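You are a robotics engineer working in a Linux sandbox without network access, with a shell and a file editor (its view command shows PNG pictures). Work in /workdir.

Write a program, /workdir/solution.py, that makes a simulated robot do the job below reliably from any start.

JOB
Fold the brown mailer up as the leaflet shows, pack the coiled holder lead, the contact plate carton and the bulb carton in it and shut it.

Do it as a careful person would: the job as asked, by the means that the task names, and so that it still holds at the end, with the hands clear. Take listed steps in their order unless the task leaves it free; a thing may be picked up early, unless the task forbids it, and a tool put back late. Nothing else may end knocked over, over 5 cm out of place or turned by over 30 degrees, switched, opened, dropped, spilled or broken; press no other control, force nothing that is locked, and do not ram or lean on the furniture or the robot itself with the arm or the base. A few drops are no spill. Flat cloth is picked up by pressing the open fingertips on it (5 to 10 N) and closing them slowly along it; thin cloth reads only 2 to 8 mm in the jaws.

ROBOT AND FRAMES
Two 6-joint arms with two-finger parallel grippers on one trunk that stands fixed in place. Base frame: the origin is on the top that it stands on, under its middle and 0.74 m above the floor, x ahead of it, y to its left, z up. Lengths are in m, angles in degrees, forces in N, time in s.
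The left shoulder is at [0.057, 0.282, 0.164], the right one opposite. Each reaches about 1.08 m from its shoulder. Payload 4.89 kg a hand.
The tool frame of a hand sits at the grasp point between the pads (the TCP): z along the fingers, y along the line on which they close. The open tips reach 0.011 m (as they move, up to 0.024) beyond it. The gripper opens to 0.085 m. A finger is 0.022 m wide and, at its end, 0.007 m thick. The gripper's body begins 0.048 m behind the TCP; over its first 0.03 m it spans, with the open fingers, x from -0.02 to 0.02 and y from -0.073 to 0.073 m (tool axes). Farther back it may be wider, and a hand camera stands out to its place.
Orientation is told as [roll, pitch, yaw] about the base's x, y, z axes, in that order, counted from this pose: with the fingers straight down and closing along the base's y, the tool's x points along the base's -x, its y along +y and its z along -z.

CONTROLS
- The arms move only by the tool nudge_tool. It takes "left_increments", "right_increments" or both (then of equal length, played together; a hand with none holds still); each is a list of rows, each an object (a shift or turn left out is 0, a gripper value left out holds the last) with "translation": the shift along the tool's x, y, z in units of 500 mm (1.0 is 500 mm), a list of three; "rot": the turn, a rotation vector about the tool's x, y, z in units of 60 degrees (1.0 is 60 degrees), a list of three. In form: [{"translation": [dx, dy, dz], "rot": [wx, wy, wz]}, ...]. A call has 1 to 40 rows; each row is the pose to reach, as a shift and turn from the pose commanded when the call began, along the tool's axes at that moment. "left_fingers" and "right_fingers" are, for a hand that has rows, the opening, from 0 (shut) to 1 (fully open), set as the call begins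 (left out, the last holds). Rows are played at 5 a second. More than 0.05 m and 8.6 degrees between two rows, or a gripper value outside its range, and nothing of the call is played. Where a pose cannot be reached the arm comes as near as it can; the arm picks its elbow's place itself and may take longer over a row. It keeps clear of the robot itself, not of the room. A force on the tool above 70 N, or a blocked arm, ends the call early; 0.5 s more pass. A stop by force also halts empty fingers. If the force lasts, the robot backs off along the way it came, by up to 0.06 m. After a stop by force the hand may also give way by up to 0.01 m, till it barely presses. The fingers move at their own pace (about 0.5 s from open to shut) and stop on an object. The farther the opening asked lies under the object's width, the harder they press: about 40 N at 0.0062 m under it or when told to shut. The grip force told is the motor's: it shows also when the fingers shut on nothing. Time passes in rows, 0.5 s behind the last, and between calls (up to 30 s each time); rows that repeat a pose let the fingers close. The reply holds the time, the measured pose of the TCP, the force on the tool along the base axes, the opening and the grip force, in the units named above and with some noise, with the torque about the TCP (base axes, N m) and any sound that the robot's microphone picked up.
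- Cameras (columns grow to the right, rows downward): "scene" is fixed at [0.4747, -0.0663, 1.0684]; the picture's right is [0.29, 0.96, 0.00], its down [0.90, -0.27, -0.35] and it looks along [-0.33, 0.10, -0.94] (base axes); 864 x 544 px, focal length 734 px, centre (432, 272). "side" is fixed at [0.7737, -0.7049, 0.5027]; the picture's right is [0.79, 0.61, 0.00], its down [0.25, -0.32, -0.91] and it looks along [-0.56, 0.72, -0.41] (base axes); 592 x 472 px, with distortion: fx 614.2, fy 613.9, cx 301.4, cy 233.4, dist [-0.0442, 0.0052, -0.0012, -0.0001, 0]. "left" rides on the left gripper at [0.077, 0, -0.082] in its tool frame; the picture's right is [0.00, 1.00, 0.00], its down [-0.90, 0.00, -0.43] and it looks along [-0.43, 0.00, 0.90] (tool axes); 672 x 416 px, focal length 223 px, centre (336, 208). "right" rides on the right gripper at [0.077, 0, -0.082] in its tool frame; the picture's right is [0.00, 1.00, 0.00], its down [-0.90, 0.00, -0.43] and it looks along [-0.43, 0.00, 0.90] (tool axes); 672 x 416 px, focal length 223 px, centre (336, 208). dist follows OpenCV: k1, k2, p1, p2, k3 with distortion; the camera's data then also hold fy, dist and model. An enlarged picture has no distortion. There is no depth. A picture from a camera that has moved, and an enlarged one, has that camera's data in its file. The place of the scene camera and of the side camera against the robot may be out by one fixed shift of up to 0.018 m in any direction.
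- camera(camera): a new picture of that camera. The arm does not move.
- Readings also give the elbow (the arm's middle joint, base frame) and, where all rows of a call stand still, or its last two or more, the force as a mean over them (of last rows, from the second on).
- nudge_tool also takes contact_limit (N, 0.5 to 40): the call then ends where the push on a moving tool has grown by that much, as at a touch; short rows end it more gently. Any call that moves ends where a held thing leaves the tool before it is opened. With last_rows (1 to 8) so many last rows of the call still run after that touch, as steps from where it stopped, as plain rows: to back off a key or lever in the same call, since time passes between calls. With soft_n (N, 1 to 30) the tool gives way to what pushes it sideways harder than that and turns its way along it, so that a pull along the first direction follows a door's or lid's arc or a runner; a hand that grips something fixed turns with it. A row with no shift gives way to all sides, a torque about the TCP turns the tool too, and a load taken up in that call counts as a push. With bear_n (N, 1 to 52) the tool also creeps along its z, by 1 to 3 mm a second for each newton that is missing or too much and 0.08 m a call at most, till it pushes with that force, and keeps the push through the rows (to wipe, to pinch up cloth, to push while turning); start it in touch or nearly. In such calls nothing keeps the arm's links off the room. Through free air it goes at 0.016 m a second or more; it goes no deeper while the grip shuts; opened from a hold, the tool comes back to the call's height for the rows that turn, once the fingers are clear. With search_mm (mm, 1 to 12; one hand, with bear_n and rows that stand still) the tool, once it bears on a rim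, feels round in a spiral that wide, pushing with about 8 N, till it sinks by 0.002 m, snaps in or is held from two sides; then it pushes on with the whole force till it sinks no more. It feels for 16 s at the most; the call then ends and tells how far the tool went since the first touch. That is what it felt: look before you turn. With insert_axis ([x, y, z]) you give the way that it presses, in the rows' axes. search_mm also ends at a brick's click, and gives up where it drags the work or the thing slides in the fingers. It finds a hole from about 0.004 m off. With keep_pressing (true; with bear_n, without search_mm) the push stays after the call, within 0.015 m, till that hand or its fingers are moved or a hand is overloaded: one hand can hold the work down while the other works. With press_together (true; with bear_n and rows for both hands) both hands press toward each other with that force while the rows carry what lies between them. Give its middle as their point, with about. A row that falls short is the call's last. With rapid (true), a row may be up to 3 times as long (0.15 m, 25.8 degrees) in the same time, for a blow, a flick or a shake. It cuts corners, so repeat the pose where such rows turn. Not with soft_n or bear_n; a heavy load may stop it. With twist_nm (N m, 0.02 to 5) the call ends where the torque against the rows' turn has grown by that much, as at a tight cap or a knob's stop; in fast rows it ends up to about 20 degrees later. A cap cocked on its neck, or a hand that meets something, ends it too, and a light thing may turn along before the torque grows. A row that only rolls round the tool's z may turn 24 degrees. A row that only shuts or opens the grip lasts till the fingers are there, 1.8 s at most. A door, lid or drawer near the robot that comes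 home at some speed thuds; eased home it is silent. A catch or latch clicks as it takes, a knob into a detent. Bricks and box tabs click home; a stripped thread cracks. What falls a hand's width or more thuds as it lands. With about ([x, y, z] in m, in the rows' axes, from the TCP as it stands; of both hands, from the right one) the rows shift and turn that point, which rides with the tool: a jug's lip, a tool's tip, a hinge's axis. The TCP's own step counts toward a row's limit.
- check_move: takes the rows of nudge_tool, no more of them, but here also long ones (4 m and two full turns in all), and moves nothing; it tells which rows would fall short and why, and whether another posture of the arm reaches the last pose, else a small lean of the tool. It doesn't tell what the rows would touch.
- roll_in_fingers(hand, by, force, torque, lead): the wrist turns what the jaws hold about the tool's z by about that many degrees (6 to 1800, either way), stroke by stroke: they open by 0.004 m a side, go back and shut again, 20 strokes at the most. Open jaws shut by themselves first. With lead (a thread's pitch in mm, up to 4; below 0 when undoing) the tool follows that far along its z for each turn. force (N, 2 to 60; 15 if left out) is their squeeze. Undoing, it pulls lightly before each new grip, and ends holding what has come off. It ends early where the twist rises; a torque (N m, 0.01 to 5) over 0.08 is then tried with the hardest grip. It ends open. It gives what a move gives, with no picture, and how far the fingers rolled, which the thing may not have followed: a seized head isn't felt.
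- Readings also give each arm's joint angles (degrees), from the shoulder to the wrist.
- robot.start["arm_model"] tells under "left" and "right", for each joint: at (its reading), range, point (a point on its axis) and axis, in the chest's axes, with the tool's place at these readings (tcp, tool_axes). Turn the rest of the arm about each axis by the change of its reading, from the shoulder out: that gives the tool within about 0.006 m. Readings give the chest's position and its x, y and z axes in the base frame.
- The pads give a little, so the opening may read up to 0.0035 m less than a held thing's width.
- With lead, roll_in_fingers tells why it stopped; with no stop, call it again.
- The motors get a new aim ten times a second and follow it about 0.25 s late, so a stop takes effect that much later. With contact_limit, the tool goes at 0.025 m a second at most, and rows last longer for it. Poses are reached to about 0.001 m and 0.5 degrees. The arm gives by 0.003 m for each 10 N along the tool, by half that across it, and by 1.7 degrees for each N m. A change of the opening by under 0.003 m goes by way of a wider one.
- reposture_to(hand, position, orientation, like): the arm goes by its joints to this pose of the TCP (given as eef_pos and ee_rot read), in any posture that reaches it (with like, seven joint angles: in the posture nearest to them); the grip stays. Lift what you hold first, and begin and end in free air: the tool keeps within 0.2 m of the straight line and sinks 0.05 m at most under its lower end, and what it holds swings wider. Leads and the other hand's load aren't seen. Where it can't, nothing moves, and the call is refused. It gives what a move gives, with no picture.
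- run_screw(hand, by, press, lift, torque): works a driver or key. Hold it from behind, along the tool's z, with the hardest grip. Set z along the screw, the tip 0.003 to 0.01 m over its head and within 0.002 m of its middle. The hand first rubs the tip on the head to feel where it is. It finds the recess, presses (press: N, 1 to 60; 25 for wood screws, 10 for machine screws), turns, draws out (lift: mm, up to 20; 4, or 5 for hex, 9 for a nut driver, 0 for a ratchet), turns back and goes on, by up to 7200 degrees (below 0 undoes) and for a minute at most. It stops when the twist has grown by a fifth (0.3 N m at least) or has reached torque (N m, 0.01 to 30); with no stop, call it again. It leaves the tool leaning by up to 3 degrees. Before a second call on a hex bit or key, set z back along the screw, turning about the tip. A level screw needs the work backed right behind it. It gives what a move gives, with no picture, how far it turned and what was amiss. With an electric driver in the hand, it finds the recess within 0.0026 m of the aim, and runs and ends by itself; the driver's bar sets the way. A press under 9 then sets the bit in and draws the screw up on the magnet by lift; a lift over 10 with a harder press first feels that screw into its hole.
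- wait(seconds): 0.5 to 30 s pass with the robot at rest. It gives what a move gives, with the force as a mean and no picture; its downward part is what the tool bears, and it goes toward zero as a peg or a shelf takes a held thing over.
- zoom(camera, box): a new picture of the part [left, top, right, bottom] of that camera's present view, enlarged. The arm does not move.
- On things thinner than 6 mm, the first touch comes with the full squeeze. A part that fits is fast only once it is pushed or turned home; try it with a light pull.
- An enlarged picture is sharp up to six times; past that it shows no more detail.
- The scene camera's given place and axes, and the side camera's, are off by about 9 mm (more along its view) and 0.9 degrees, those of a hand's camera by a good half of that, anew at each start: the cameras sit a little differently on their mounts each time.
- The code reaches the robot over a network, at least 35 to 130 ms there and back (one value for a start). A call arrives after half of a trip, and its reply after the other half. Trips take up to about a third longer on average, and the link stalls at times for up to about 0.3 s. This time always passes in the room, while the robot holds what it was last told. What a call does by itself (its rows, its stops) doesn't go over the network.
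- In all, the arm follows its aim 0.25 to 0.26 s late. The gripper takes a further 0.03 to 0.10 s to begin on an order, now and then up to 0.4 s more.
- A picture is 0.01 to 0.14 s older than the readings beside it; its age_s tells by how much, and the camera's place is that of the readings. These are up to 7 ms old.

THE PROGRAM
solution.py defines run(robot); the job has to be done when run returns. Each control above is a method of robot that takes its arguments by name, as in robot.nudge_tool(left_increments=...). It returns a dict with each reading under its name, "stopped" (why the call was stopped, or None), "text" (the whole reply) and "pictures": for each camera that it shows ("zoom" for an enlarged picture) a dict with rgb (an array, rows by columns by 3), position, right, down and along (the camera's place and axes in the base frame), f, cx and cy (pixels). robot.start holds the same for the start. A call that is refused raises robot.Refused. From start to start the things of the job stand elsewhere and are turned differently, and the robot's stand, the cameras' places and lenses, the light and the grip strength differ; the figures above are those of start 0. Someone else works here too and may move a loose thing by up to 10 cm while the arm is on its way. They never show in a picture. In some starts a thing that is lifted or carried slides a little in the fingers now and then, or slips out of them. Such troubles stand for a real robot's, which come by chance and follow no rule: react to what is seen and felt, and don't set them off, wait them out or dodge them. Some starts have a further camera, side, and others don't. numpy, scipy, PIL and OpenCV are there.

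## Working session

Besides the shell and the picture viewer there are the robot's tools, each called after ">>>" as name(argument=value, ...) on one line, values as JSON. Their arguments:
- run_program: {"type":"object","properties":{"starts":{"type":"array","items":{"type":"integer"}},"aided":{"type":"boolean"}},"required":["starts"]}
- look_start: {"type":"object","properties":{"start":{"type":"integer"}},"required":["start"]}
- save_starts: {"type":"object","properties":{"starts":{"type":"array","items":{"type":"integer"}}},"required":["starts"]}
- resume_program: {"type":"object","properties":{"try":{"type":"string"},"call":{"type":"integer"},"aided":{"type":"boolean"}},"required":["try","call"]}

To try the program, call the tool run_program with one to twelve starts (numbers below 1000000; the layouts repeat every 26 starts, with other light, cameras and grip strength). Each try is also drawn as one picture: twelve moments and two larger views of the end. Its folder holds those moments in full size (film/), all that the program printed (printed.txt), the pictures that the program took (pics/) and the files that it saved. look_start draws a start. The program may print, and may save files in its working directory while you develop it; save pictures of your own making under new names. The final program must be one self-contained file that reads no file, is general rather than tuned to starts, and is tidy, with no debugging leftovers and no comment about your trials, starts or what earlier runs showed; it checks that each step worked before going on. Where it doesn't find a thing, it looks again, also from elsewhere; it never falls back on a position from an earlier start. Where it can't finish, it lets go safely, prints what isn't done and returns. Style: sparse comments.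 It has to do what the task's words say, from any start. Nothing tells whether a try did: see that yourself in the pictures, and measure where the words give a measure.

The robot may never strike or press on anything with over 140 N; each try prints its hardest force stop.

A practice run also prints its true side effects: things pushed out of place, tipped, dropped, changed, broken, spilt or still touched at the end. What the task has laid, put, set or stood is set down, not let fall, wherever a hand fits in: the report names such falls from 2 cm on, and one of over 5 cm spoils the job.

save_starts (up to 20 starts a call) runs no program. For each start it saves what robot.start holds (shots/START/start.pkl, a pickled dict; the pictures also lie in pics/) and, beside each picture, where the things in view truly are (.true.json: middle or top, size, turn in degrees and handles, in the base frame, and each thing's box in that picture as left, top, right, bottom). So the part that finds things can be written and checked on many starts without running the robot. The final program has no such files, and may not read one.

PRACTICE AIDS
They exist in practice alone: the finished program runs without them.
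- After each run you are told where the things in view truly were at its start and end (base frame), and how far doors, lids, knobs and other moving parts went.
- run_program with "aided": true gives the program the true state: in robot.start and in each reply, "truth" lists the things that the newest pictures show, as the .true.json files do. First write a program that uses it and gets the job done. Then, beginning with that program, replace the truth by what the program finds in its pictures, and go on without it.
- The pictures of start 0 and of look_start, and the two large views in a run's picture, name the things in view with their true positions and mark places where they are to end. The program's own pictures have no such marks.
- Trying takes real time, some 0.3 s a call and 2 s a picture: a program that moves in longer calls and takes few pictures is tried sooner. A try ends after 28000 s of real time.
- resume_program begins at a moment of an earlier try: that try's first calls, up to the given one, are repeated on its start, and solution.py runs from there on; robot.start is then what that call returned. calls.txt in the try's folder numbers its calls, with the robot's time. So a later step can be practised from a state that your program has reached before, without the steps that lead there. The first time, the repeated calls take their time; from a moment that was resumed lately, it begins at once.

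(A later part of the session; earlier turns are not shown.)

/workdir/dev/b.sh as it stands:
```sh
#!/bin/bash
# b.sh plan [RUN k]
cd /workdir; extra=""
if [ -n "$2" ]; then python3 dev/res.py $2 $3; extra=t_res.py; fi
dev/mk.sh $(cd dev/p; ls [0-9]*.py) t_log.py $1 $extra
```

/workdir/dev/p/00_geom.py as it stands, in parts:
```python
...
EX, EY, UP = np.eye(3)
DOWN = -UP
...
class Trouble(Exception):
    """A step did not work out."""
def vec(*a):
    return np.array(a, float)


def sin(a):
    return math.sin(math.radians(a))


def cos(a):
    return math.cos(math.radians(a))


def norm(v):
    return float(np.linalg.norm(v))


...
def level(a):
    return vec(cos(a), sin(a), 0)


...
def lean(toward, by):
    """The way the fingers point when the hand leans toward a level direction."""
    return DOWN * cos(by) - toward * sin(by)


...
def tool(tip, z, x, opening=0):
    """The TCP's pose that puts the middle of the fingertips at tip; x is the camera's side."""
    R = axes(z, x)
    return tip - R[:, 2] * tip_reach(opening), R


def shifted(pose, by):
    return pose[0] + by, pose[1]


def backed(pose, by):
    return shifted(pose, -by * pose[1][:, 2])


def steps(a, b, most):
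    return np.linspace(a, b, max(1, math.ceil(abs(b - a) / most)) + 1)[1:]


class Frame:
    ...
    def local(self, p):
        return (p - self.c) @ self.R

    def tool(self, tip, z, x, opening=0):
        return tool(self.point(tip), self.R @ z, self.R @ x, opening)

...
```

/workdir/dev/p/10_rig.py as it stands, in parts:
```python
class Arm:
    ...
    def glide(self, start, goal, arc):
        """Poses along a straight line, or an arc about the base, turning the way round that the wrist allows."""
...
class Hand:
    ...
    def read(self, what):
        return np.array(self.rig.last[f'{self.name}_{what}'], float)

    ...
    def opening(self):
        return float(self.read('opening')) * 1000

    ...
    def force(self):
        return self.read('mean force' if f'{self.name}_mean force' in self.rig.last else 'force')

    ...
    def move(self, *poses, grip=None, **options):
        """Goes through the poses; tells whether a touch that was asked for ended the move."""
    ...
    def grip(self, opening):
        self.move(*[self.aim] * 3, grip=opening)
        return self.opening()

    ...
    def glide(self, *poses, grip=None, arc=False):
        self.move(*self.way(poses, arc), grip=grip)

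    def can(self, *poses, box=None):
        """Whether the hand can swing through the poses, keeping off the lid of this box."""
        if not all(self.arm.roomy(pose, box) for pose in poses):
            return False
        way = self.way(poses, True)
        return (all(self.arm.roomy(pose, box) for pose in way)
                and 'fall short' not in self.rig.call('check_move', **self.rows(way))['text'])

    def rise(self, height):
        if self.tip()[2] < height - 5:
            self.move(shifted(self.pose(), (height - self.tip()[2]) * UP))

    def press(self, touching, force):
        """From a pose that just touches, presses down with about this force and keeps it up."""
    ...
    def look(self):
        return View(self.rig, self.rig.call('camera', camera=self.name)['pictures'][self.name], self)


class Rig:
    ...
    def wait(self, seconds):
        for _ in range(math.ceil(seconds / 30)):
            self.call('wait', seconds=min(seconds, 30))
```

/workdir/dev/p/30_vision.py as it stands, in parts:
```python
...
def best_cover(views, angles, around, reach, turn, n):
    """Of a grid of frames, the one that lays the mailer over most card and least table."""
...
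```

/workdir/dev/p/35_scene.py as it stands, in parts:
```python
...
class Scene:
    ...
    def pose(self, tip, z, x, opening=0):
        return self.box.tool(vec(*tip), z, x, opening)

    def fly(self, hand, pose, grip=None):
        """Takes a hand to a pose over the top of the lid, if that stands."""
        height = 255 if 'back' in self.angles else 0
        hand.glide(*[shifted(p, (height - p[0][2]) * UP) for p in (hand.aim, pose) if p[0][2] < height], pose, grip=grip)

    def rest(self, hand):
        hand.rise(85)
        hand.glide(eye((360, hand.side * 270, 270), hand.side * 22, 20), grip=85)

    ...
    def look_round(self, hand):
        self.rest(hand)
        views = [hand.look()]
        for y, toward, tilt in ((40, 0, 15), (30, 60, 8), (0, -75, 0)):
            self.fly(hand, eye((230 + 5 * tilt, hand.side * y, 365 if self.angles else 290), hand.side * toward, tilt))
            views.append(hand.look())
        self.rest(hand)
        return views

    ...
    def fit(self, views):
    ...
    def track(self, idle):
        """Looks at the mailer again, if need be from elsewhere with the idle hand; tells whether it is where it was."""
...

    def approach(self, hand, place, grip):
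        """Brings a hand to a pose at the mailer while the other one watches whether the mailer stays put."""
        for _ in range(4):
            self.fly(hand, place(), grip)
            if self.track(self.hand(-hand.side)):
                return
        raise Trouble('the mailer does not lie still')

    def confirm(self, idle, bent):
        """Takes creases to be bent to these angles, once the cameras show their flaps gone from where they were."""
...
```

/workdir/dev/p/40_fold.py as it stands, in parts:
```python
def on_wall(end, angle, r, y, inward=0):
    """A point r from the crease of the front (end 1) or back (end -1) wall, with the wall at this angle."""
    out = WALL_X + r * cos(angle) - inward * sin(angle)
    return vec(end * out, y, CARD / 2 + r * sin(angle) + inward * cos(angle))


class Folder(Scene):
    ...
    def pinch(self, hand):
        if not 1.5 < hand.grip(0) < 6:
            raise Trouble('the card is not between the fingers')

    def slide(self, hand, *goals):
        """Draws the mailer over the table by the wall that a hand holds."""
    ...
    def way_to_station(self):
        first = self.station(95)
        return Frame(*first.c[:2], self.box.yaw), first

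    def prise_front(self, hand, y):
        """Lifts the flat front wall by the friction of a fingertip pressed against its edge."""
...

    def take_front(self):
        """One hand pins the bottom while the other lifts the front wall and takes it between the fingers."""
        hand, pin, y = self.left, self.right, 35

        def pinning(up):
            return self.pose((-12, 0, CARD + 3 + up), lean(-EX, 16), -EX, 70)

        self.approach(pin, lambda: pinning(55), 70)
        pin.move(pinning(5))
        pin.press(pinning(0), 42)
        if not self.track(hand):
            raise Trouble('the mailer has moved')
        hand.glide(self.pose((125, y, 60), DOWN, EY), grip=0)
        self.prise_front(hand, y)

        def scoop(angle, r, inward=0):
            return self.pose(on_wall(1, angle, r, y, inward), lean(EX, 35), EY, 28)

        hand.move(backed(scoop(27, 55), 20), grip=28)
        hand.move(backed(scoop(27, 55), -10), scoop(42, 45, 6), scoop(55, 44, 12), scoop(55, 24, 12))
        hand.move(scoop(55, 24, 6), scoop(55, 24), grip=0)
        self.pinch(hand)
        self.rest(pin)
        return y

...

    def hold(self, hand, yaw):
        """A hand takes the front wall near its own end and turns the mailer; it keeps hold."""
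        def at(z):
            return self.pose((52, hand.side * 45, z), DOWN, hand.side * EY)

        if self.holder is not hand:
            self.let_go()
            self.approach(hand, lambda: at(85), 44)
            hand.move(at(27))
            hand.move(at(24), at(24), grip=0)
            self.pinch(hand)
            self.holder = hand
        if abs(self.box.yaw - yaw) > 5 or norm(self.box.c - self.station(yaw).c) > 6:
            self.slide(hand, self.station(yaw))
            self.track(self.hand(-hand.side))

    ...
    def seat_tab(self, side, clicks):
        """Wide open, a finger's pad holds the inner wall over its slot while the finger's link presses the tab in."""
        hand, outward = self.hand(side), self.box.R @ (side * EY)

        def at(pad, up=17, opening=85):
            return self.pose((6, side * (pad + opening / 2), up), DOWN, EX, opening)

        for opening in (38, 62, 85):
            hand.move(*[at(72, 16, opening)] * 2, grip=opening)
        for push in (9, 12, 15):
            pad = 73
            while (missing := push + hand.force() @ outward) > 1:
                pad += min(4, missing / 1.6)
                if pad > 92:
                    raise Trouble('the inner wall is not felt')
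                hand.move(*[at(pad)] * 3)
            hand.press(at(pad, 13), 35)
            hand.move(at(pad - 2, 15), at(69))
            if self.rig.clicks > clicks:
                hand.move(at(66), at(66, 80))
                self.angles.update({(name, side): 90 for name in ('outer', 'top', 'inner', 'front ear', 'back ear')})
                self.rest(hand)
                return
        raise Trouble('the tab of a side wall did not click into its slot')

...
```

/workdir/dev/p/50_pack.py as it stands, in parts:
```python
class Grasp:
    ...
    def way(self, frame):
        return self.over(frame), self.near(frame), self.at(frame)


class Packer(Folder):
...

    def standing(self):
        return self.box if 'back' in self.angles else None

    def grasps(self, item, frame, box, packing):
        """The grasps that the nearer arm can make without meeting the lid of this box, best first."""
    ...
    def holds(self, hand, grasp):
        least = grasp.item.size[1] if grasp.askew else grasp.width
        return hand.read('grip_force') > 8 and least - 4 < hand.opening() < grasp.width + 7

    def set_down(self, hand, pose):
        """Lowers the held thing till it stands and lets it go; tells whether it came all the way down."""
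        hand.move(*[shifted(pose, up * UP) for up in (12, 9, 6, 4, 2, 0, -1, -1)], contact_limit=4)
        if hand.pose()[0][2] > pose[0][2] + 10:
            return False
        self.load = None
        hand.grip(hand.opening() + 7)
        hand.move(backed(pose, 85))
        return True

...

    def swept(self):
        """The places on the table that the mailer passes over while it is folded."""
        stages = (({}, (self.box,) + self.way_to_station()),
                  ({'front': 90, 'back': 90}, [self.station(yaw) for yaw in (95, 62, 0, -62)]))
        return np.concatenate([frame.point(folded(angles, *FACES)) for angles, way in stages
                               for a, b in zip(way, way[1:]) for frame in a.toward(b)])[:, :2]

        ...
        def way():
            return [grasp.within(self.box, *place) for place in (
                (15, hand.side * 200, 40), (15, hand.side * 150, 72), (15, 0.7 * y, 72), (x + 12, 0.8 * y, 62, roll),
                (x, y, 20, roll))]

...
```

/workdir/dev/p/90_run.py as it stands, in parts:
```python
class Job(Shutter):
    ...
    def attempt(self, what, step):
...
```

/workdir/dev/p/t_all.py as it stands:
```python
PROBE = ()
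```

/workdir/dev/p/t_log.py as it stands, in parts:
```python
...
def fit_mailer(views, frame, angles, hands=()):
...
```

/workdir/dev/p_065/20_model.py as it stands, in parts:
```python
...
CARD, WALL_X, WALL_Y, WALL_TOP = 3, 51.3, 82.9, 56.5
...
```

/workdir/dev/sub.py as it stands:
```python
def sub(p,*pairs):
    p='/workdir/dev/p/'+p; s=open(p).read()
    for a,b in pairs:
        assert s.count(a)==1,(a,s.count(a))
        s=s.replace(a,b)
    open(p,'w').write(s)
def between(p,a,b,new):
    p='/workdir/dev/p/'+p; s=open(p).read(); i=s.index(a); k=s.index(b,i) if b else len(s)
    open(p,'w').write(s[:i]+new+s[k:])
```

```bash
cd /workdir && cat > /tmp/e.py <<'EOF'
exec(open('/workdir/dev/sub.py').read())
between('35_scene.py','    def fly(','    def rest(','''    def fly(self, hand, pose, grip=None):
        """Takes a hand to a pose; over the top of the lid, if that stands near its way."""
        over = self.standing() and min(self.box.local(p[0])[0] for p in (hand.aim, pose)) < 45
        hand.glide(*[shifted(p, (255 - p[0][2]) * UP) for p in (hand.aim, pose) if over and p[0][2] < 255], pose, grip=grip)

''')
sub('35_scene.py',("    def fly(",'''    def standing(self):
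        return self.box if self.angles.get('back', 0) > 20 else None

    def fly('''),
("365 if self.angles else 290","365 if self.standing() else 290"),
("    def approach(",'''    def gauge(self, name):
        """How far a wall is bent already, by an earlier attempt."""
        if name in self.angles:
            views = [hand.look() for hand in self.hands]
            box = best_cover(views, self.angles, self.box, 40, 9, 17)
            fits = [fit_mailer(views, box, {**self.angles, name: angle}) for angle in range(0, 91, 15)]
            self.angles[name] = max(0, max(fits, key=lambda fit: fit[2])[1][name])
        return self.angles.setdefault(name, 0)

    def approach('''))
sub('50_pack.py',("""    def standing(self):
        return self.box if 'back' in self.angles else None

""",""))
between('40_fold.py','    def take_front(','    def hold(','''    def pin(self, hand):
        """Presses the bottom down, leaning away from the front wall as far as the robot's body allows."""
        def at(tilt, heading, up):
            return self.pose((-12, 0, CARD + 11 * sin(tilt) + up), lean(level(heading), tilt), level(heading), 70)

        self.track(self.hand(-hand.side))
        for stance in itertools.product((16, 8, 0), (205, 180, 230)):
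            if hand.can(at(*stance, 55), at(*stance, -10)):
                self.approach(hand, functools.partial(at, *stance, 55), 70)
                hand.move(at(*stance, 5))
                hand.press(at(*stance, 0), 42)
                if not self.track(self.hand(-hand.side)):
                    raise Trouble('the mailer has moved')
                return
        raise Trouble('the bottom of the mailer is out of reach')

    def raise_front(self):
        """One hand pins the bottom while the other lifts the front wall; then it draws the mailer to the table's edge."""
        hand, y, bent = self.left, 35, self.gauge('front')

        def scoop(angle, r, inward=0):
            return self.pose(on_wall(1, angle, r, y, inward), lean(EX, 35), EY, 28)

        def roll(start, end):
            hand.move(*[self.pose(on_wall(1, a, 24, y), lean(EX, 90 - a), EY) for a in steps(start, end, 7)])

        self.pin(self.right)
        hand.glide(self.pose((125, y, 70), DOWN, EY), grip=0)
        if bent < 18:
            self.prise_front(hand, y)
        bent = np.clip(bent, 27, 55)
        hand.move(backed(scoop(bent, 55), 20), grip=28)
        hand.move(backed(scoop(bent, 55), -10), scoop(max(bent, 42), 45, 6), scoop(55, 44, 12), scoop(55, 24, 12))
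        hand.move(scoop(55, 24, 6), scoop(55, 24), grip=0)
        self.pinch(hand)
        self.right.rise(85)
        self.right.glide(tool(vec(250, -270, 130), DOWN, -EX))
        roll(55, 90)
        self.slide(hand, *self.way_to_station())
        self.rest(self.right)
        roll(90, 144)
        self.rig.wait(30)
        self.pinch(hand)
        roll(144, 88)
        hand.grip(30)
        self.rest(hand)
        self.confirm(self.right, {'front': 87})

    def raise_back(self):
        """Rolls the back wall up by its ear, which overhangs the table's edge."""
        hand, bent = self.right, self.gauge('back')

        def at(angle, lift=0):
            radial = vec(-cos(angle), 0, sin(angle))
            return self.pose(on_wall(-1, angle, 33, -101) + lift * UP, EY - radial, radial)

        self.hold_at_station(95)
        self.approach(hand, lambda: shifted(backed(at(bent), 60), 100 * UP), 30)
        hand.move(backed(at(bent), 60))
        hand.move(at(bent), at(bent))
        self.pinch(hand)
        hand.move(*[at(a, min(2, a / 10)) for a in steps(bent, 149, 7)])
        self.rig.wait(30)
        self.pinch(hand)
        hand.move(*[at(a, 1) for a in steps(149, 90, 8)], at(90))
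        hand.grip(25)
        hand.move(backed(at(90), 60))
        self.rest(hand)
        self.confirm(hand, {'back': 83, 'lid': 0, ('wing', 1): -3, ('wing', -1): -3})

''')
sub('40_fold.py',("        self.hold_at_station(95)\n",""),
("""            hand.move(at(pad - 2, 15), at(69))
            if self.rig.clicks > clicks:
""","""            hand.move(at(pad - 2, 15), at(69))
            if self.rig.clicks > clicks:
                hand.press(at(72, 10), 35)
"""),
("                hand.move(at(66), at(66, 80))\n","                hand.move(at(70), at(66), at(66, 80))\n"))
between('50_pack.py','    def set_down(','    def swept(','''    def lower(self, hand, pose, limit):
        """Goes down to a pose; tells whether it got there without meeting anything on the way."""
        for _ in range(4):
            gap = hand.pose()[0][2] - pose[0][2]
            hand.move(*[shifted(pose, up * UP) for up in (12, 9, 6, 4, 2, 0, -1, -1) if up < max(gap, 0)], contact_limit=limit)
            if hand.pose()[0][2] < pose[0][2] + 2 or norm(hand.force()) > 2:
                break
        return hand.pose()[0][2] < pose[0][2] + 10

    def set_down(self, hand, pose):
        """Lowers the held thing till it stands and lets it go; tells whether it came all the way down."""
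        if not self.lower(hand, pose, 4):
            return False
        self.load = None
        hand.grip(hand.opening() + 7)
        hand.move(backed(pose, 85))
        return True

    def put_back(self, hand):
        if self.load and self.load[0] is hand and self.holds(*self.load):
            grasp = self.load[1]
            hand.rise(80)
            hand.glide(*grasp.way(grasp.item.frame)[:2], arc=True)
            self.set_down(hand, grasp.at(grasp.item.frame))

''')
EOF
python3 /tmp/e.py; dev/b.sh t_all.py; dev/m.sh 067_start13 | grep -E "put_in|set_down|look_in|spot" | tail -32 | cut -c1-120
```

```text
built
313 put_in/set_down r [27. -7.8 91.1] F[-0.4 -1.1 0.3] o55.8 g0
314 put_in/look_in r [41.3 -0.4 111.8] F[0. 0. -0.2] o60.1 g0
# [317] spot coile r1 [206.8 -35.4 0.] local [-12.4 -36.1] true [207, -36, 12.]), 91.0)
# [319] WALL elbow 415 fore 500 put_in/take/glide
320 put_in/take l [62.5 379.8 89.9] F[0.6 -0.1 -0.1] o56.3 g0
# [321] spot conta l1 [246. 371.9 16.] true [246, 370, 10.]), 15.0)
322 put_in/take l [41.9 374.1 55.9] F[-0.8 0.5 -0.5] o56.3 g0
323 put_in/take l [26.1 371.6 12.3] F[0.9 -0.3 -0.2] o56.3 g0
324 put_in/take l [24.4 369.2 10.1] F[0. 0. -0.1] o31.8 g20
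325 put_in/take l [39.2 375.1 53.6] F[-0.2 0.4 -0.1] o31.8 g21
326 pack/put_in l [10.7 199.2 48.1] F[-0.7 0.1 -1.2] o31.8 g21
329 pack/put_in l [-0.8 31.7 78.2] F[0.8 1.3 0.9] o31.8 g21
330 pack/put_in l [-12.5 41. 34.] F[0.6 -0. -0.5] o31.8 g21
331 put_in/set_down l [-13.1 39.5 17.4] F[0.1 0.7 -0.1] o31.8 g21
332 put_in/set_down l [-12.7 40.4 17.7] F[0. 0.1 -0.1] o38.8 g0
333 put_in/set_down l [28.9 17.2 86.4] F[0.1 -0.1 1.4] o38.8 g0
334 put_in/look_in l [42.4 -1.3 112.2] F[-0.3 -1. 0.8] o60.8 g0
# [337] spot conta l1 [210.3 44.6 0.2] local [-8.3 45.3] true [211, 42, 13.]), 0.0)
340 put_in/take l [60.8 238.4 101.4] F[0.4 -0.3 0.6] o52.2 g0
# [341] spot bulb l1 [241.6 268.5 -39.] true [244, 270, 14.]), 141.0)
342 put_in/take l [44.5 251.8 65.9] F[-0.5 -0.7 0.5] o52.2 g0
343 put_in/take l [30.3 262.5 22.6] F[-0.5 0.2 0.5] o52.2 g0
344 put_in/take l [30.9 263.2 19.8] F[-1. -0.3 3.6] o27.6 g20
345 put_in/take l [44.8 253.2 62.] F[-0.4 0.6 -0.1] o27.6 g20
346 pack/put_in l [22.5 200.7 59.] F[0.3 0.1 -0.3] o27.6 g21
349 pack/put_in l [14.4 3.1 79.8] F[0.1 0.7 -0.7] o27.6 g20
350 pack/put_in l [3.3 3.3 41.2] F[-0.4 -0.1 -0.8] o27.6 g21
351 put_in/set_down l [5.1 4.9 22.9] F[-0.9 0.1 -1.4] o27.6 g21
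352 put_in/set_down l [5.5 4.9 23.5] F[-0.1 -0. -0.2] o34.9 g0
353 put_in/set_down l [46.9 4.7 98.8] F[-0.1 -0.8 0.1] o34.9 g0
354 put_in/look_in l [42.1 -1.7 111.2] F[-0.3 0.7 0.3] o61.1 g0
# [357] spot bulb l1 [216.1 2.6 2.4] local [-2.6 3.4] true [217, 4, 17.]), 180.0)
```

>>> run_program(starts=[5,9,12,14,16,17], aided=true)

```text
start 5: the program ran to its end; ended at 693 s after 363 calls; force stops 0; side effects: none; picture: runs/068_start5/film.png
truly, at the start (base frame, m): brown mailer middle [0.242, -0.051, 0.002], turned 62.0 degrees; coiled holder lead middle [0.259, -0.324, 0.009], turned 60.0 degrees; brown mailer inside top [0.239, -0.049, 0.003], turned 62.0 degrees; contact plate carton middle [0.009, 0.147, 0.01], turned -115.0 degrees; bulb carton middle [0.169, 0.234, 0.014], turned -176.0 degrees; brown mailer right inner wall middle [0.324, 0.101, 0.002], turned to -0.0 degrees (shut 90.0, open 0.0); brown mailer right front ear middle [0.359, 0.003, 0.002], turned to -0.0 degrees (shut 90.0, open 0.0); brown mailer right wall top middle [0.309, 0.074, 0.002], turned to -0.0 degrees (shut 90.0, open 0.0); brown mailer front wall middle [0.312, -0.088, 0.002], turned to 0.0 degrees (shut 90.0, open 0.0); brown mailer left front ear middle [0.262, -0.178, 0.002], turned to -0.0 degrees (shut 90.0, open 0.0); brown mailer right outer wall middle [0.295, 0.047, 0.002], turned to -0.0 degrees (shut 90.0, open 0.0)
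truly, at the end (base frame, m): brown mailer middle [0.271, -0.002, 0.002], turned 90.0 degrees; brown mailer left wall top middle [0.27, -0.083, 0.057], turned to 90.0 degrees (shut 90.0, open 0.0); brown mailer right wall top middle [0.271, 0.078, 0.056], turned to 91.3 degrees (shut 90.0, open 0.0); brown mailer left outer wall middle [0.27, -0.086, 0.029], turned to 89.5 degrees (shut 90.0, open 0.0); brown mailer right outer wall middle [0.271, 0.081, 0.029], turned to 89.5 degrees (shut 90.0, open 0.0); brown mailer left inner wall middle [0.27, -0.079, 0.03], turned to 89.2 degrees (shut 90.0, open 0.0); brown mailer right inner wall middle [0.271, 0.074, 0.03], turned to 88.0 degrees (shut 90.0, open 0.0); brown mailer left lid wing middle [0.264, -0.073, 0.034], turned to 94.0 degrees (shut 90.0, open 0.0); brown mailer right lid wing middle [0.265, 0.068, 0.034], turned to 93.3 degrees (shut 90.0, open 0.0); brown mailer front wall middle [0.322, -0.003, 0.029], turned to 89.5 degrees (shut 90.0, open 0.0); brown mailer tuck flap middle [0.317, -0.003, 0.028], turned to 82.0 degrees (shut 90.0, open 0.0); brown mailer lid middle [0.265, -0.002, 0.054], turned to 96.8 degrees (shut 90.0, open 0.0); brown mailer back wall middle [0.217, -0.002, 0.029], turned to 85.8 degrees (shut 90.0, open 0.0); red banded flat plug middle [0.285, -0.645, 0.008], turned 90.0 degrees
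truly, parts that move: brown mailer right inner wall turns from 90 (shut) to 0 (open) degrees: -0 at the start, -0 to 108.8 on the way, 88 at the end; brown mailer right front ear turns from 90 (shut) to 0 (open) degrees: -0 at the start, -14.6 to 170.5 on the way, 89.4 at the end; brown mailer right wall top turns from 90 (shut) to 0 (open) degrees: -0 at the start, -0 to 98.6 on the way, 91.3 at the end; brown mailer front wall turns from 90 (shut) to 0 (open) degrees: 0 at the start, 0 to 143.4 on the way, 89.5 at the end; brown mailer left front ear turns from 90 (shut) to 0 (open) degrees: -0 at the start, -14.6 to 169.2 on the way, 89.4 at the end; brown mailer right outer wall turns from 90 (shut) to 0 (open) degrees: -0 at the start, -0 to 90.8 on the way, 89.5 at the end; brown mailer left wall top turns from 90 (shut) to 0 (open) degrees: -0 at the start, -1.6 to 93.6 on the way, 90 at the end; brown mailer left outer wall turns from 90 (shut) to 0 (open) degrees: -0 at the start, -1.3 to 91 on the way, 89.5 at the end
DONE 359

start 9: the program ran to its end; ended at 779 s after 409 calls; force stops 0; side effects: none; picture: runs/068_start9/film.png
truly, at the start (base frame, m): brown mailer middle [0.158, -0.027, 0.002], turned 79.0 degrees; coiled holder lead middle [0.014, -0.274, 0.009], turned -178.0 degrees; brown mailer inside top [0.154, -0.027, 0.003], turned 79.0 degrees; contact plate carton middle [0.22, 0.241, 0.01], turned -70.0 degrees; bulb carton middle [0.122, 0.244, 0.014], turned -101.0 degrees; brown mailer front wall middle [0.235, -0.043, 0.002], turned to 0.0 degrees (shut 90.0, open 0.0); brown mailer left front ear middle [0.215, -0.143, 0.002], turned to -0.0 degrees (shut 90.0, open 0.0); brown mailer right front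 ear middle [0.254, 0.058, 0.002], turned to -0.0 degrees (shut 90.0, open 0.0)
truly, at the end (base frame, m): brown mailer middle [0.218, -0.002, 0.002], turned 91.0 degrees; brown mailer left wall top middle [0.219, -0.082, 0.056], turned to 92.9 degrees (shut 90.0, open 0.0); brown mailer right wall top middle [0.217, 0.078, 0.056], turned to 93.4 degrees (shut 90.0, open 0.0); brown mailer left outer wall middle [0.219, -0.086, 0.029], turned to 89.5 degrees (shut 90.0, open 0.0); brown mailer right outer wall middle [0.217, 0.082, 0.029], turned to 89.5 degrees (shut 90.0, open 0.0); brown mailer left inner wall middle [0.219, -0.078, 0.03], turned to 86.3 degrees (shut 90.0, open 0.0); brown mailer left lid wing middle [0.218, -0.073, 0.034], turned to 94.1 degrees (shut 90.0, open 0.0); brown mailer right inner wall middle [0.217, 0.074, 0.029], turned to 85.9 degrees (shut 90.0, open 0.0); brown mailer right lid wing middle [0.217, 0.068, 0.034], turned to 95.2 degrees (shut 90.0, open 0.0); brown mailer front wall middle [0.27, -0.002, 0.029], turned to 88.9 degrees (shut 90.0, open 0.0); brown mailer tuck flap middle [0.267, -0.002, 0.028], turned to 88.3 degrees (shut 90.0, open 0.0); brown mailer lid middle [0.218, -0.002, 0.054], turned to 91.2 degrees (shut 90.0, open 0.0); brown mailer back wall middle [0.167, -0.002, 0.029], turned to 91.4 degrees (shut 90.0, open 0.0); red banded flat plug middle [0.235, -0.595, 0.008], turned 90.0 degrees; blue banded flat plug middle [0.235, -0.67, 0.008], turned 90.0 degrees
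truly, parts that move: brown mailer front wall turns from 90 (shut) to 0 (open) degrees: 0 at the start, 0 to 143.2 on the way, 88.9 at the end; brown mailer left front ear turns from 90 (shut) to 0 (open) degrees: -0 at the start, -14.1 to 172 on the way, 89.5 at the end; brown mailer right front ear turns from 90 (shut) to 0 (open) degrees: -0 at the start, -14.1 to 170.9 on the way, 89.4 at the end; brown mailer left inner wall turns from 90 (shut) to 0 (open) degrees: -0 at the start, -0 to 109.3 on the way, 86.3 at the end; brown mailer left wall top turns from 90 (shut) to 0 (open) degrees: -0 at the start, -0 to 95 on the way, 92.9 at the end; brown mailer left outer wall turns from 90 (shut) to 0 (open) degrees: -0 at the start, -2.6 to 90.9 on the way, 89.5 at the end; brown mailer left back ear turns from 90 (shut) to 0 (open) degrees: 0 at the start, -6.7 to 162.9 on the way, 89.4 at the end; brown mailer back wall turns from 90 (shut) to 0 (open) degrees: -0 at the start, -0.1 to 140.2 on the way, 91.4 at the end
DONE 405

start 12: the program ran to its end; ended at 731 s after 412 calls; force stops 0; side effects: none; picture: runs/068_start12/film.png
truly, at the start (base frame, m): brown mailer middle [0.159, -0.015, 0.002], turned 96.0 degrees; coiled holder lead middle [0.273, -0.226, 0.009], turned -159.0 degrees; brown mailer inside top [0.155, -0.016, 0.003], turned 96.0 degrees; contact plate carton middle [0.157, 0.271, 0.01], turned -76.0 degrees; bulb carton middle [0.073, 0.25, 0.014], turned 2.0 degrees; brown mailer left front ear middle [0.246, -0.109, 0.002], turned to -0.0 degrees (shut 90.0, open 0.0); brown mailer front wall middle [0.237, -0.007, 0.002], turned to 0.0 degrees (shut 90.0, open 0.0); brown mailer right front ear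 middle [0.226, 0.094, 0.002], turned to -0.0 degrees (shut 90.0, open 0.0)
truly, at the end (base frame, m): brown mailer middle [0.271, 0.001, 0.002], turned 91.0 degrees; brown mailer right wall top middle [0.27, 0.082, 0.057], turned to 91.0 degrees (shut 90.0, open 0.0); brown mailer left wall top middle [0.272, -0.079, 0.057], turned to 89.9 degrees (shut 90.0, open 0.0); brown mailer left outer wall middle [0.272, -0.082, 0.029], turned to 89.5 degrees (shut 90.0, open 0.0); brown mailer right outer wall middle [0.27, 0.085, 0.029], turned to 89.5 degrees (shut 90.0, open 0.0); brown mailer right inner wall middle [0.27, 0.078, 0.03], turned to 88.3 degrees (shut 90.0, open 0.0); brown mailer left inner wall middle [0.272, -0.075, 0.03], turned to 89.3 degrees (shut 90.0, open 0.0); brown mailer right lid wing middle [0.265, 0.072, 0.035], turned to 94.4 degrees (shut 90.0, open 0.0); brown mailer left lid wing middle [0.266, -0.069, 0.035], turned to 94.4 degrees (shut 90.0, open 0.0); brown mailer front wall middle [0.323, 0.002, 0.029], turned to 89.8 degrees (shut 90.0, open 0.0); brown mailer tuck flap middle [0.317, 0.002, 0.029], turned to 82.9 degrees (shut 90.0, open 0.0); brown mailer lid middle [0.266, 0.001, 0.055], turned to 96.0 degrees (shut 90.0, open 0.0); brown mailer back wall middle [0.218, 0.001, 0.029], turned to 86.0 degrees (shut 90.0, open 0.0); red banded flat plug middle [0.285, -0.595, 0.008], turned 90.0 degrees; red lamp lead middle [0.135, -0.595, 0.004]
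truly, parts that move: brown mailer left front ear turns from 90 (shut) to 0 (open) degrees: -0 at the start, -13.7 to 168.3 on the way, 89.4 at the end; brown mailer front wall turns from 90 (shut) to 0 (open) degrees: 0 at the start, 0 to 143 on the way, 89.8 at the end; brown mailer right front ear turns from 90 (shut) to 0 (open) degrees: -0 at the start, -13.7 to 172 on the way, 89.4 at the end; brown mailer left inner wall turns from 90 (shut) to 0 (open) degrees: -0 at the start, -0 to 109.3 on the way, 89.3 at the end; brown mailer left wall top turns from 90 (shut) to 0 (open) degrees: -0 at the start, -0 to 94.4 on the way, 89.9 at the end; brown mailer left outer wall turns from 90 (shut) to 0 (open) degrees: -0 at the start, -2.4 to 90.9 on the way, 89.5 at the end; brown mailer left back ear turns from 90 (shut) to 0 (open) degrees: 0 at the start, -8.4 to 164.1 on the way, 89.4 at the end; brown mailer back wall turns from 90 (shut) to 0 (open) degrees: -0 at the start, -0.1 to 140.8 on the way, 86 at the end
DONE 408

start 14: the program ran to its end; ended at 914 s after 532 calls; force stops 1, the hardest at 70 N; side effects: none; picture: runs/068_start14/film.png
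truly, at the start (base frame, m): brown mailer middle [0.237, -0.002, 0.002], turned 117.0 degrees; coiled holder lead middle [0.094, -0.273, 0.009], turned 113.0 degrees; brown mailer inside top [0.233, -0.004, 0.003], turned 117.0 degrees; contact plate carton middle [0.098, 0.234, 0.01], turned -46.0 degrees; bulb carton middle [0.261, 0.217, 0.014], turned -17.0 degrees; brown mailer left front ear middle [0.352, -0.059, 0.002], turned to -0.0 degrees (shut 90.0, open 0.0); brown mailer left inner wall middle [0.314, -0.156, 0.002], turned to -0.0 degrees (shut 90.0, open 0.0); brown mailer left wall top middle [0.301, -0.129, 0.002], turned to -0.0 degrees (shut 90.0, open 0.0); brown mailer left outer wall middle [0.287, -0.101, 0.002], turned to -0.0 degrees (shut 90.0, open 0.0); brown mailer front wall middle [0.307, 0.033, 0.002], turned to 0.0 degrees (shut 90.0, open 0.0)
truly, at the end (base frame, m): brown mailer middle [0.268, 0.002, 0.002], turned 90.0 degrees; coiled holder lead middle [0.273, -0.025, 0.012], turned 42.0 degrees; brown mailer inside top [0.264, 0.002, 0.003], turned 90.0 degrees; contact plate carton middle [0.259, 0.045, 0.013], turned -1.0 degrees; bulb carton middle [0.27, 0.277, 0.014], turned -35.0 degrees; brown mailer right wall top middle [0.268, 0.082, 0.056], turned to 91.6 degrees (shut 90.0, open 0.0); brown mailer left wall top middle [0.268, -0.078, 0.057], turned to 89.2 degrees (shut 90.0, open 0.0); brown mailer right outer wall middle [0.268, 0.085, 0.029], turned to 89.5 degrees (shut 90.0, open 0.0); brown mailer right lid wing middle [0.223, 0.073, 0.109], turned to 92.8 degrees (shut 90.0, open 0.0); brown mailer left outer wall middle [0.268, -0.082, 0.029], turned to 89.5 degrees (shut 90.0, open 0.0); brown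 mailer right inner wall middle [0.268, 0.078, 0.03], turned to 87.6 degrees (shut 90.0, open 0.0); brown mailer left lid wing middle [0.222, -0.069, 0.109], turned to 92.2 degrees (shut 90.0, open 0.0); brown mailer left inner wall middle [0.268, -0.075, 0.03], turned to 90.0 degrees (shut 90.0, open 0.0); brown mailer right back ear middle [0.237, 0.082, 0.03], turned to 89.4 degrees (shut 90.0, open 0.0); brown mailer left back ear middle [0.236, -0.078, 0.03], turned to 89.4 degrees (shut 90.0, open 0.0); brown mailer front wall middle [0.32, 0.002, 0.029], turned to 89.8 degrees (shut 90.0, open 0.0)
truly, parts that move: brown mailer left front ear turns from 90 (shut) to 0 (open) degrees: -0 at the start, -13.7 to 172 on the way, 89.4 at the end; brown mailer left inner wall turns from 90 (shut) to 0 (open) degrees: -0 at the start, -0.2 to 116.4 on the way, 90 at the end; brown mailer left wall top turns from 90 (shut) to 0 (open) degrees: -0 at the start, -0.6 to 92.3 on the way, 89.2 at the end; brown mailer left outer wall turns from 90 (shut) to 0 (open) degrees: -0 at the start, -2.2 to 91 on the way, 89.5 at the end; brown mailer front wall turns from 90 (shut) to 0 (open) degrees: 0 at the start, 0 to 143 on the way, 89.8 at the end; brown mailer left back ear turns from 90 (shut) to 0 (open) degrees: 0 at the start, -18 to 160.3 on the way, 89.4 at the end; brown mailer left lid wing turns from 90 (shut) to 0 (open) degrees: 0 at the start, -10.4 to 168.9 on the way, 92.2 at the end; brown mailer back wall turns from 90 (shut) to 0 (open) degrees: -0 at the start, -0.1 to 140.2 on the way, 84.1 at the end
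TROUBLE 2 call 109 raise_front:829/prise_front:786/move:260
Trying to raise the front wall: the left hand was stopped in row 3 (left hand): the force on the tool passed its limit at 70 N (the readings are from after the stop).
TROUBLE 3 call 176 raise_back:862/pinch:757
Trying to raise the back wall: the card is not between the fingers.
TROUBLE 13 call 440 pack:1193/put_in:1182
Trying to pack the bulb carton: the bulb carton does not go into the tray.
TROUBLE 13 call 474 pack:1193/put_in:1182
Trying to pack the bulb carton: the bulb carton does not go into the tray.
TROUBLE 13 call 517 pack:1193/put_in:1182
Trying to pack the bulb carton: the bulb carton does not go into the tray.
GAVE UP 13

start 16: the program ran to its end; ended at 333 s after 194 calls; force stops 0; side effects: none; picture: runs/068_start16/film.png
truly, at the start (base frame, m): brown mailer middle [0.157, -0.097, 0.002], turned 67.0 degrees; coiled holder lead middle [0.29, -0.326, 0.009], turned -149.0 degrees; brown mailer inside top [0.154, -0.095, 0.003], turned 67.0 degrees; contact plate carton middle [0.094, 0.285, 0.01], turned -87.0 degrees; bulb carton middle [0.112, 0.203, 0.014], turned -55.0 degrees
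truly, at the end (base frame, m): brown mailer middle [0.316, -0.035, 0.002], turned 151.0 degrees; coiled holder lead middle [0.29, -0.326, 0.009], turned -149.0 degrees; brown mailer inside top [0.314, -0.038, 0.003], turned 151.0 degrees; contact plate carton middle [0.234, 0.371, 0.01], turned -16.0 degrees; bulb carton middle [0.236, 0.269, 0.014], turned -41.0 degrees; brown mailer left lid wing middle [0.356, -0.152, 0.102], turned to -0.8 degrees (shut 90.0, open 0.0); brown mailer tuck flap middle [0.265, -0.126, 0.172], turned to -0.0 degrees (shut 90.0, open 0.0); brown mailer left back ear middle [0.376, -0.137, 0.026], turned to -1.4 degrees (shut 90.0, open 0.0); brown mailer lid middle [0.276, -0.107, 0.102], turned to 0.0 degrees (shut 90.0, open 0.0); brown mailer back wall middle [0.287, -0.087, 0.028], turned to 72.9 degrees (shut 90.0, open 0.0); brown mailer left wall top middle [0.44, -0.104, 0.0], turned to -1.3 degrees (shut 90.0, open 0.0); brown mailer left outer wall middle [0.413, -0.089, 0.001], turned to -1.0 degrees (shut 90.0, open 0.0); brown mailer left inner wall middle [0.466, -0.118, -0.001], turned to -0.6 degrees (shut 90.0, open 0.0); brown mailer right lid wing middle [0.195, -0.062, 0.102], turned to 0.2 degrees (shut 90.0, open 0.0); brown mailer right front ear middle [0.253, 0.062, 0.027], turned to -1.0 degrees (shut 90.0, open 0.0); brown mailer left front ear middle [0.432, -0.037, 0.027], turned to -1.0 degrees (shut 90.0, open 0.0)
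truly, parts that move: brown mailer left front ear turns from 90 (shut) to 0 (open) degrees: -0 at the start, -14.2 to -0 on the way, -1 at the end; brown mailer front wall turns from 90 (shut) to 0 (open) degrees: 0 at the start, 0 to 143.2 on the way, 84.9 at the end; brown mailer right front ear turns from 90 (shut) to 0 (open) degrees: -0 at the start, -14.2 to -0 on the way, -1 at the end; brown mailer left outer wall turns from 90 (shut) to 0 (open) degrees: -0 at the start, -1.5 to 0.7 on the way, -1 at the end; brown mailer left wall top turns from 90 (shut) to 0 (open) degrees: -0 at the start, -1.3 to -0 on the way, -1.3 at the end; brown mailer left inner wall turns from 90 (shut) to 0 (open) degrees: -0 at the start, -0.6 to -0 on the way, -0.6 at the end; brown mailer right outer wall turns from 90 (shut) to 0 (open) degrees: -0 at the start, -0 to 0.3 on the way, 0 at the end; brown mailer left back ear turns from 90 (shut) to 0 (open) degrees: 0 at the start, -5.7 to 4.1 on the way, -1.4 at the end
TROUBLE 2 call 91 raise_front:829/prise_front:796
Trying to raise the front wall: the front wall slipped off the finger.
TROUBLE 3 call 155 raise_back:862/pinch:757
Trying to raise the back wall: the card is not between the fingers.
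TROUBLE 3 call 170 raise_back:856/approach:728/track:712
Trying to raise the back wall: the mailer is not seen as it should be.
TROUBLE 3 call 184 raise_back:856/approach:728/track:712
Trying to raise the back wall: the mailer is not seen as it should be.
GAVE UP 3

start 17: the program ran to its end; ended at 364 s after 229 calls; force stops 1, the hardest at 70 N; side effects: none; picture: runs/068_start17/film.png
truly, at the start (base frame, m): brown mailer middle [0.236, 0.009, 0.002], turned 81.0 degrees; coiled holder lead middle [0.071, -0.294, 0.009], turned -32.0 degrees; brown mailer inside top [0.233, 0.009, 0.003], turned 81.0 degrees; contact plate carton middle [-0.006, 0.239, 0.01], turned -70.0 degrees; bulb carton middle [0.228, 0.289, 0.014], turned 49.0 degrees; brown mailer front wall middle [0.314, -0.004, 0.002], turned to 0.0 degrees (shut 90.0, open 0.0); brown mailer left front ear middle [0.297, -0.104, 0.002], turned to -0.0 degrees (shut 90.0, open 0.0); brown mailer right front ear middle [0.329, 0.098, 0.002], turned to -0.0 degrees (shut 90.0, open 0.0); brown mailer left outer wall middle [0.219, -0.101, 0.002], turned to -0.0 degrees (shut 90.0, open 0.0)
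truly, at the end (base frame, m): brown mailer middle [0.295, 0.055, 0.002], turned -142.0 degrees; coiled holder lead middle [0.236, -0.33, 0.009], turned -79.0 degrees; brown mailer inside top [0.298, 0.052, 0.003], turned -142.0 degrees; contact plate carton middle [0.234, 0.39, 0.01], turned -9.0 degrees; bulb carton middle [0.237, 0.291, 0.014], turned -36.0 degrees; brown mailer left back ear middle [0.41, 0.074, 0.027], turned to -0.7 degrees (shut 90.0, open 0.0); brown mailer left lid wing middle [0.41, 0.057, 0.106], turned to 0.8 degrees (shut 90.0, open 0.0); brown mailer left outer wall middle [0.383, 0.123, 0.002], turned to -0.1 degrees (shut 90.0, open 0.0); brown mailer left wall top middle [0.407, 0.142, 0.001], turned to -0.1 degrees (shut 90.0, open 0.0); brown mailer left inner wall middle [0.431, 0.161, 0.001], turned to -0.1 degrees (shut 90.0, open 0.0); brown mailer left front ear middle [0.343, 0.161, 0.028], turned to -0.9 degrees (shut 90.0, open 0.0); brown mailer back wall middle [0.33, 0.011, 0.029], turned to 80.6 degrees (shut 90.0, open 0.0); brown mailer lid middle [0.337, 0.001, 0.105], turned to -0.1 degrees (shut 90.0, open 0.0); brown mailer front wall middle [0.262, 0.098, 0.029], turned to 84.9 degrees (shut 90.0, open 0.0); brown mailer tuck flap middle [0.345, -0.009, 0.178], turned to 0.0 degrees (shut 90.0, open 0.0); brown mailer right lid wing middle [0.265, -0.055, 0.106], turned to 0.1 degrees (shut 90.0, open 0.0)
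truly, parts that move: brown mailer front wall turns from 90 (shut) to 0 (open) degrees: 0 at the start, 0 to 143.5 on the way, 84.9 at the end; brown mailer left front ear turns from 90 (shut) to 0 (open) degrees: -0 at the start, -14.6 to -0 on the way, -0.9 at the end; brown mailer right front ear turns from 90 (shut) to 0 (open) degrees: -0 at the start, -14.6 to -0 on the way, -1 at the end; brown mailer left outer wall turns from 90 (shut) to 0 (open) degrees: -0 at the start, -1.8 to 1 on the way, -0.1 at the end; brown mailer left inner wall turns from 90 (shut) to 0 (open) degrees: -0 at the start, -0.1 to -0 on the way, -0.1 at the end; brown mailer left wall top turns from 90 (shut) to 0 (open) degrees: -0 at the start, -0.1 to -0 on the way, -0.1 at the end; brown mailer left back ear turns from 90 (shut) to 0 (open) degrees: 0 at the start, -6.4 to 4.3 on the way, -0.7 at the end; brown mailer back wall turns from 90 (shut) to 0 (open) degrees: -0 at the start, -0 to 139.4 on the way, 80.6 at the end
TROUBLE 2 call 126 raise_front:832/move:260
Trying to raise the front wall: the left hand was stopped in row 4 (right hand): the force on the tool passed its limit at 70 N (the readings are from after the stop).
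TROUBLE 3 call 192 raise_back:862/pinch:757
Trying to raise the back wall: the card is not between the fingers.
TROUBLE 3 call 211 raise_back:860/move:265
Trying to raise the back wall: the right hand fell short.
TROUBLE 3 call 219 fly:655/glide:278/way:275/glide:173
Trying to raise the back wall: a pose is out of reach.
GAVE UP 3
```

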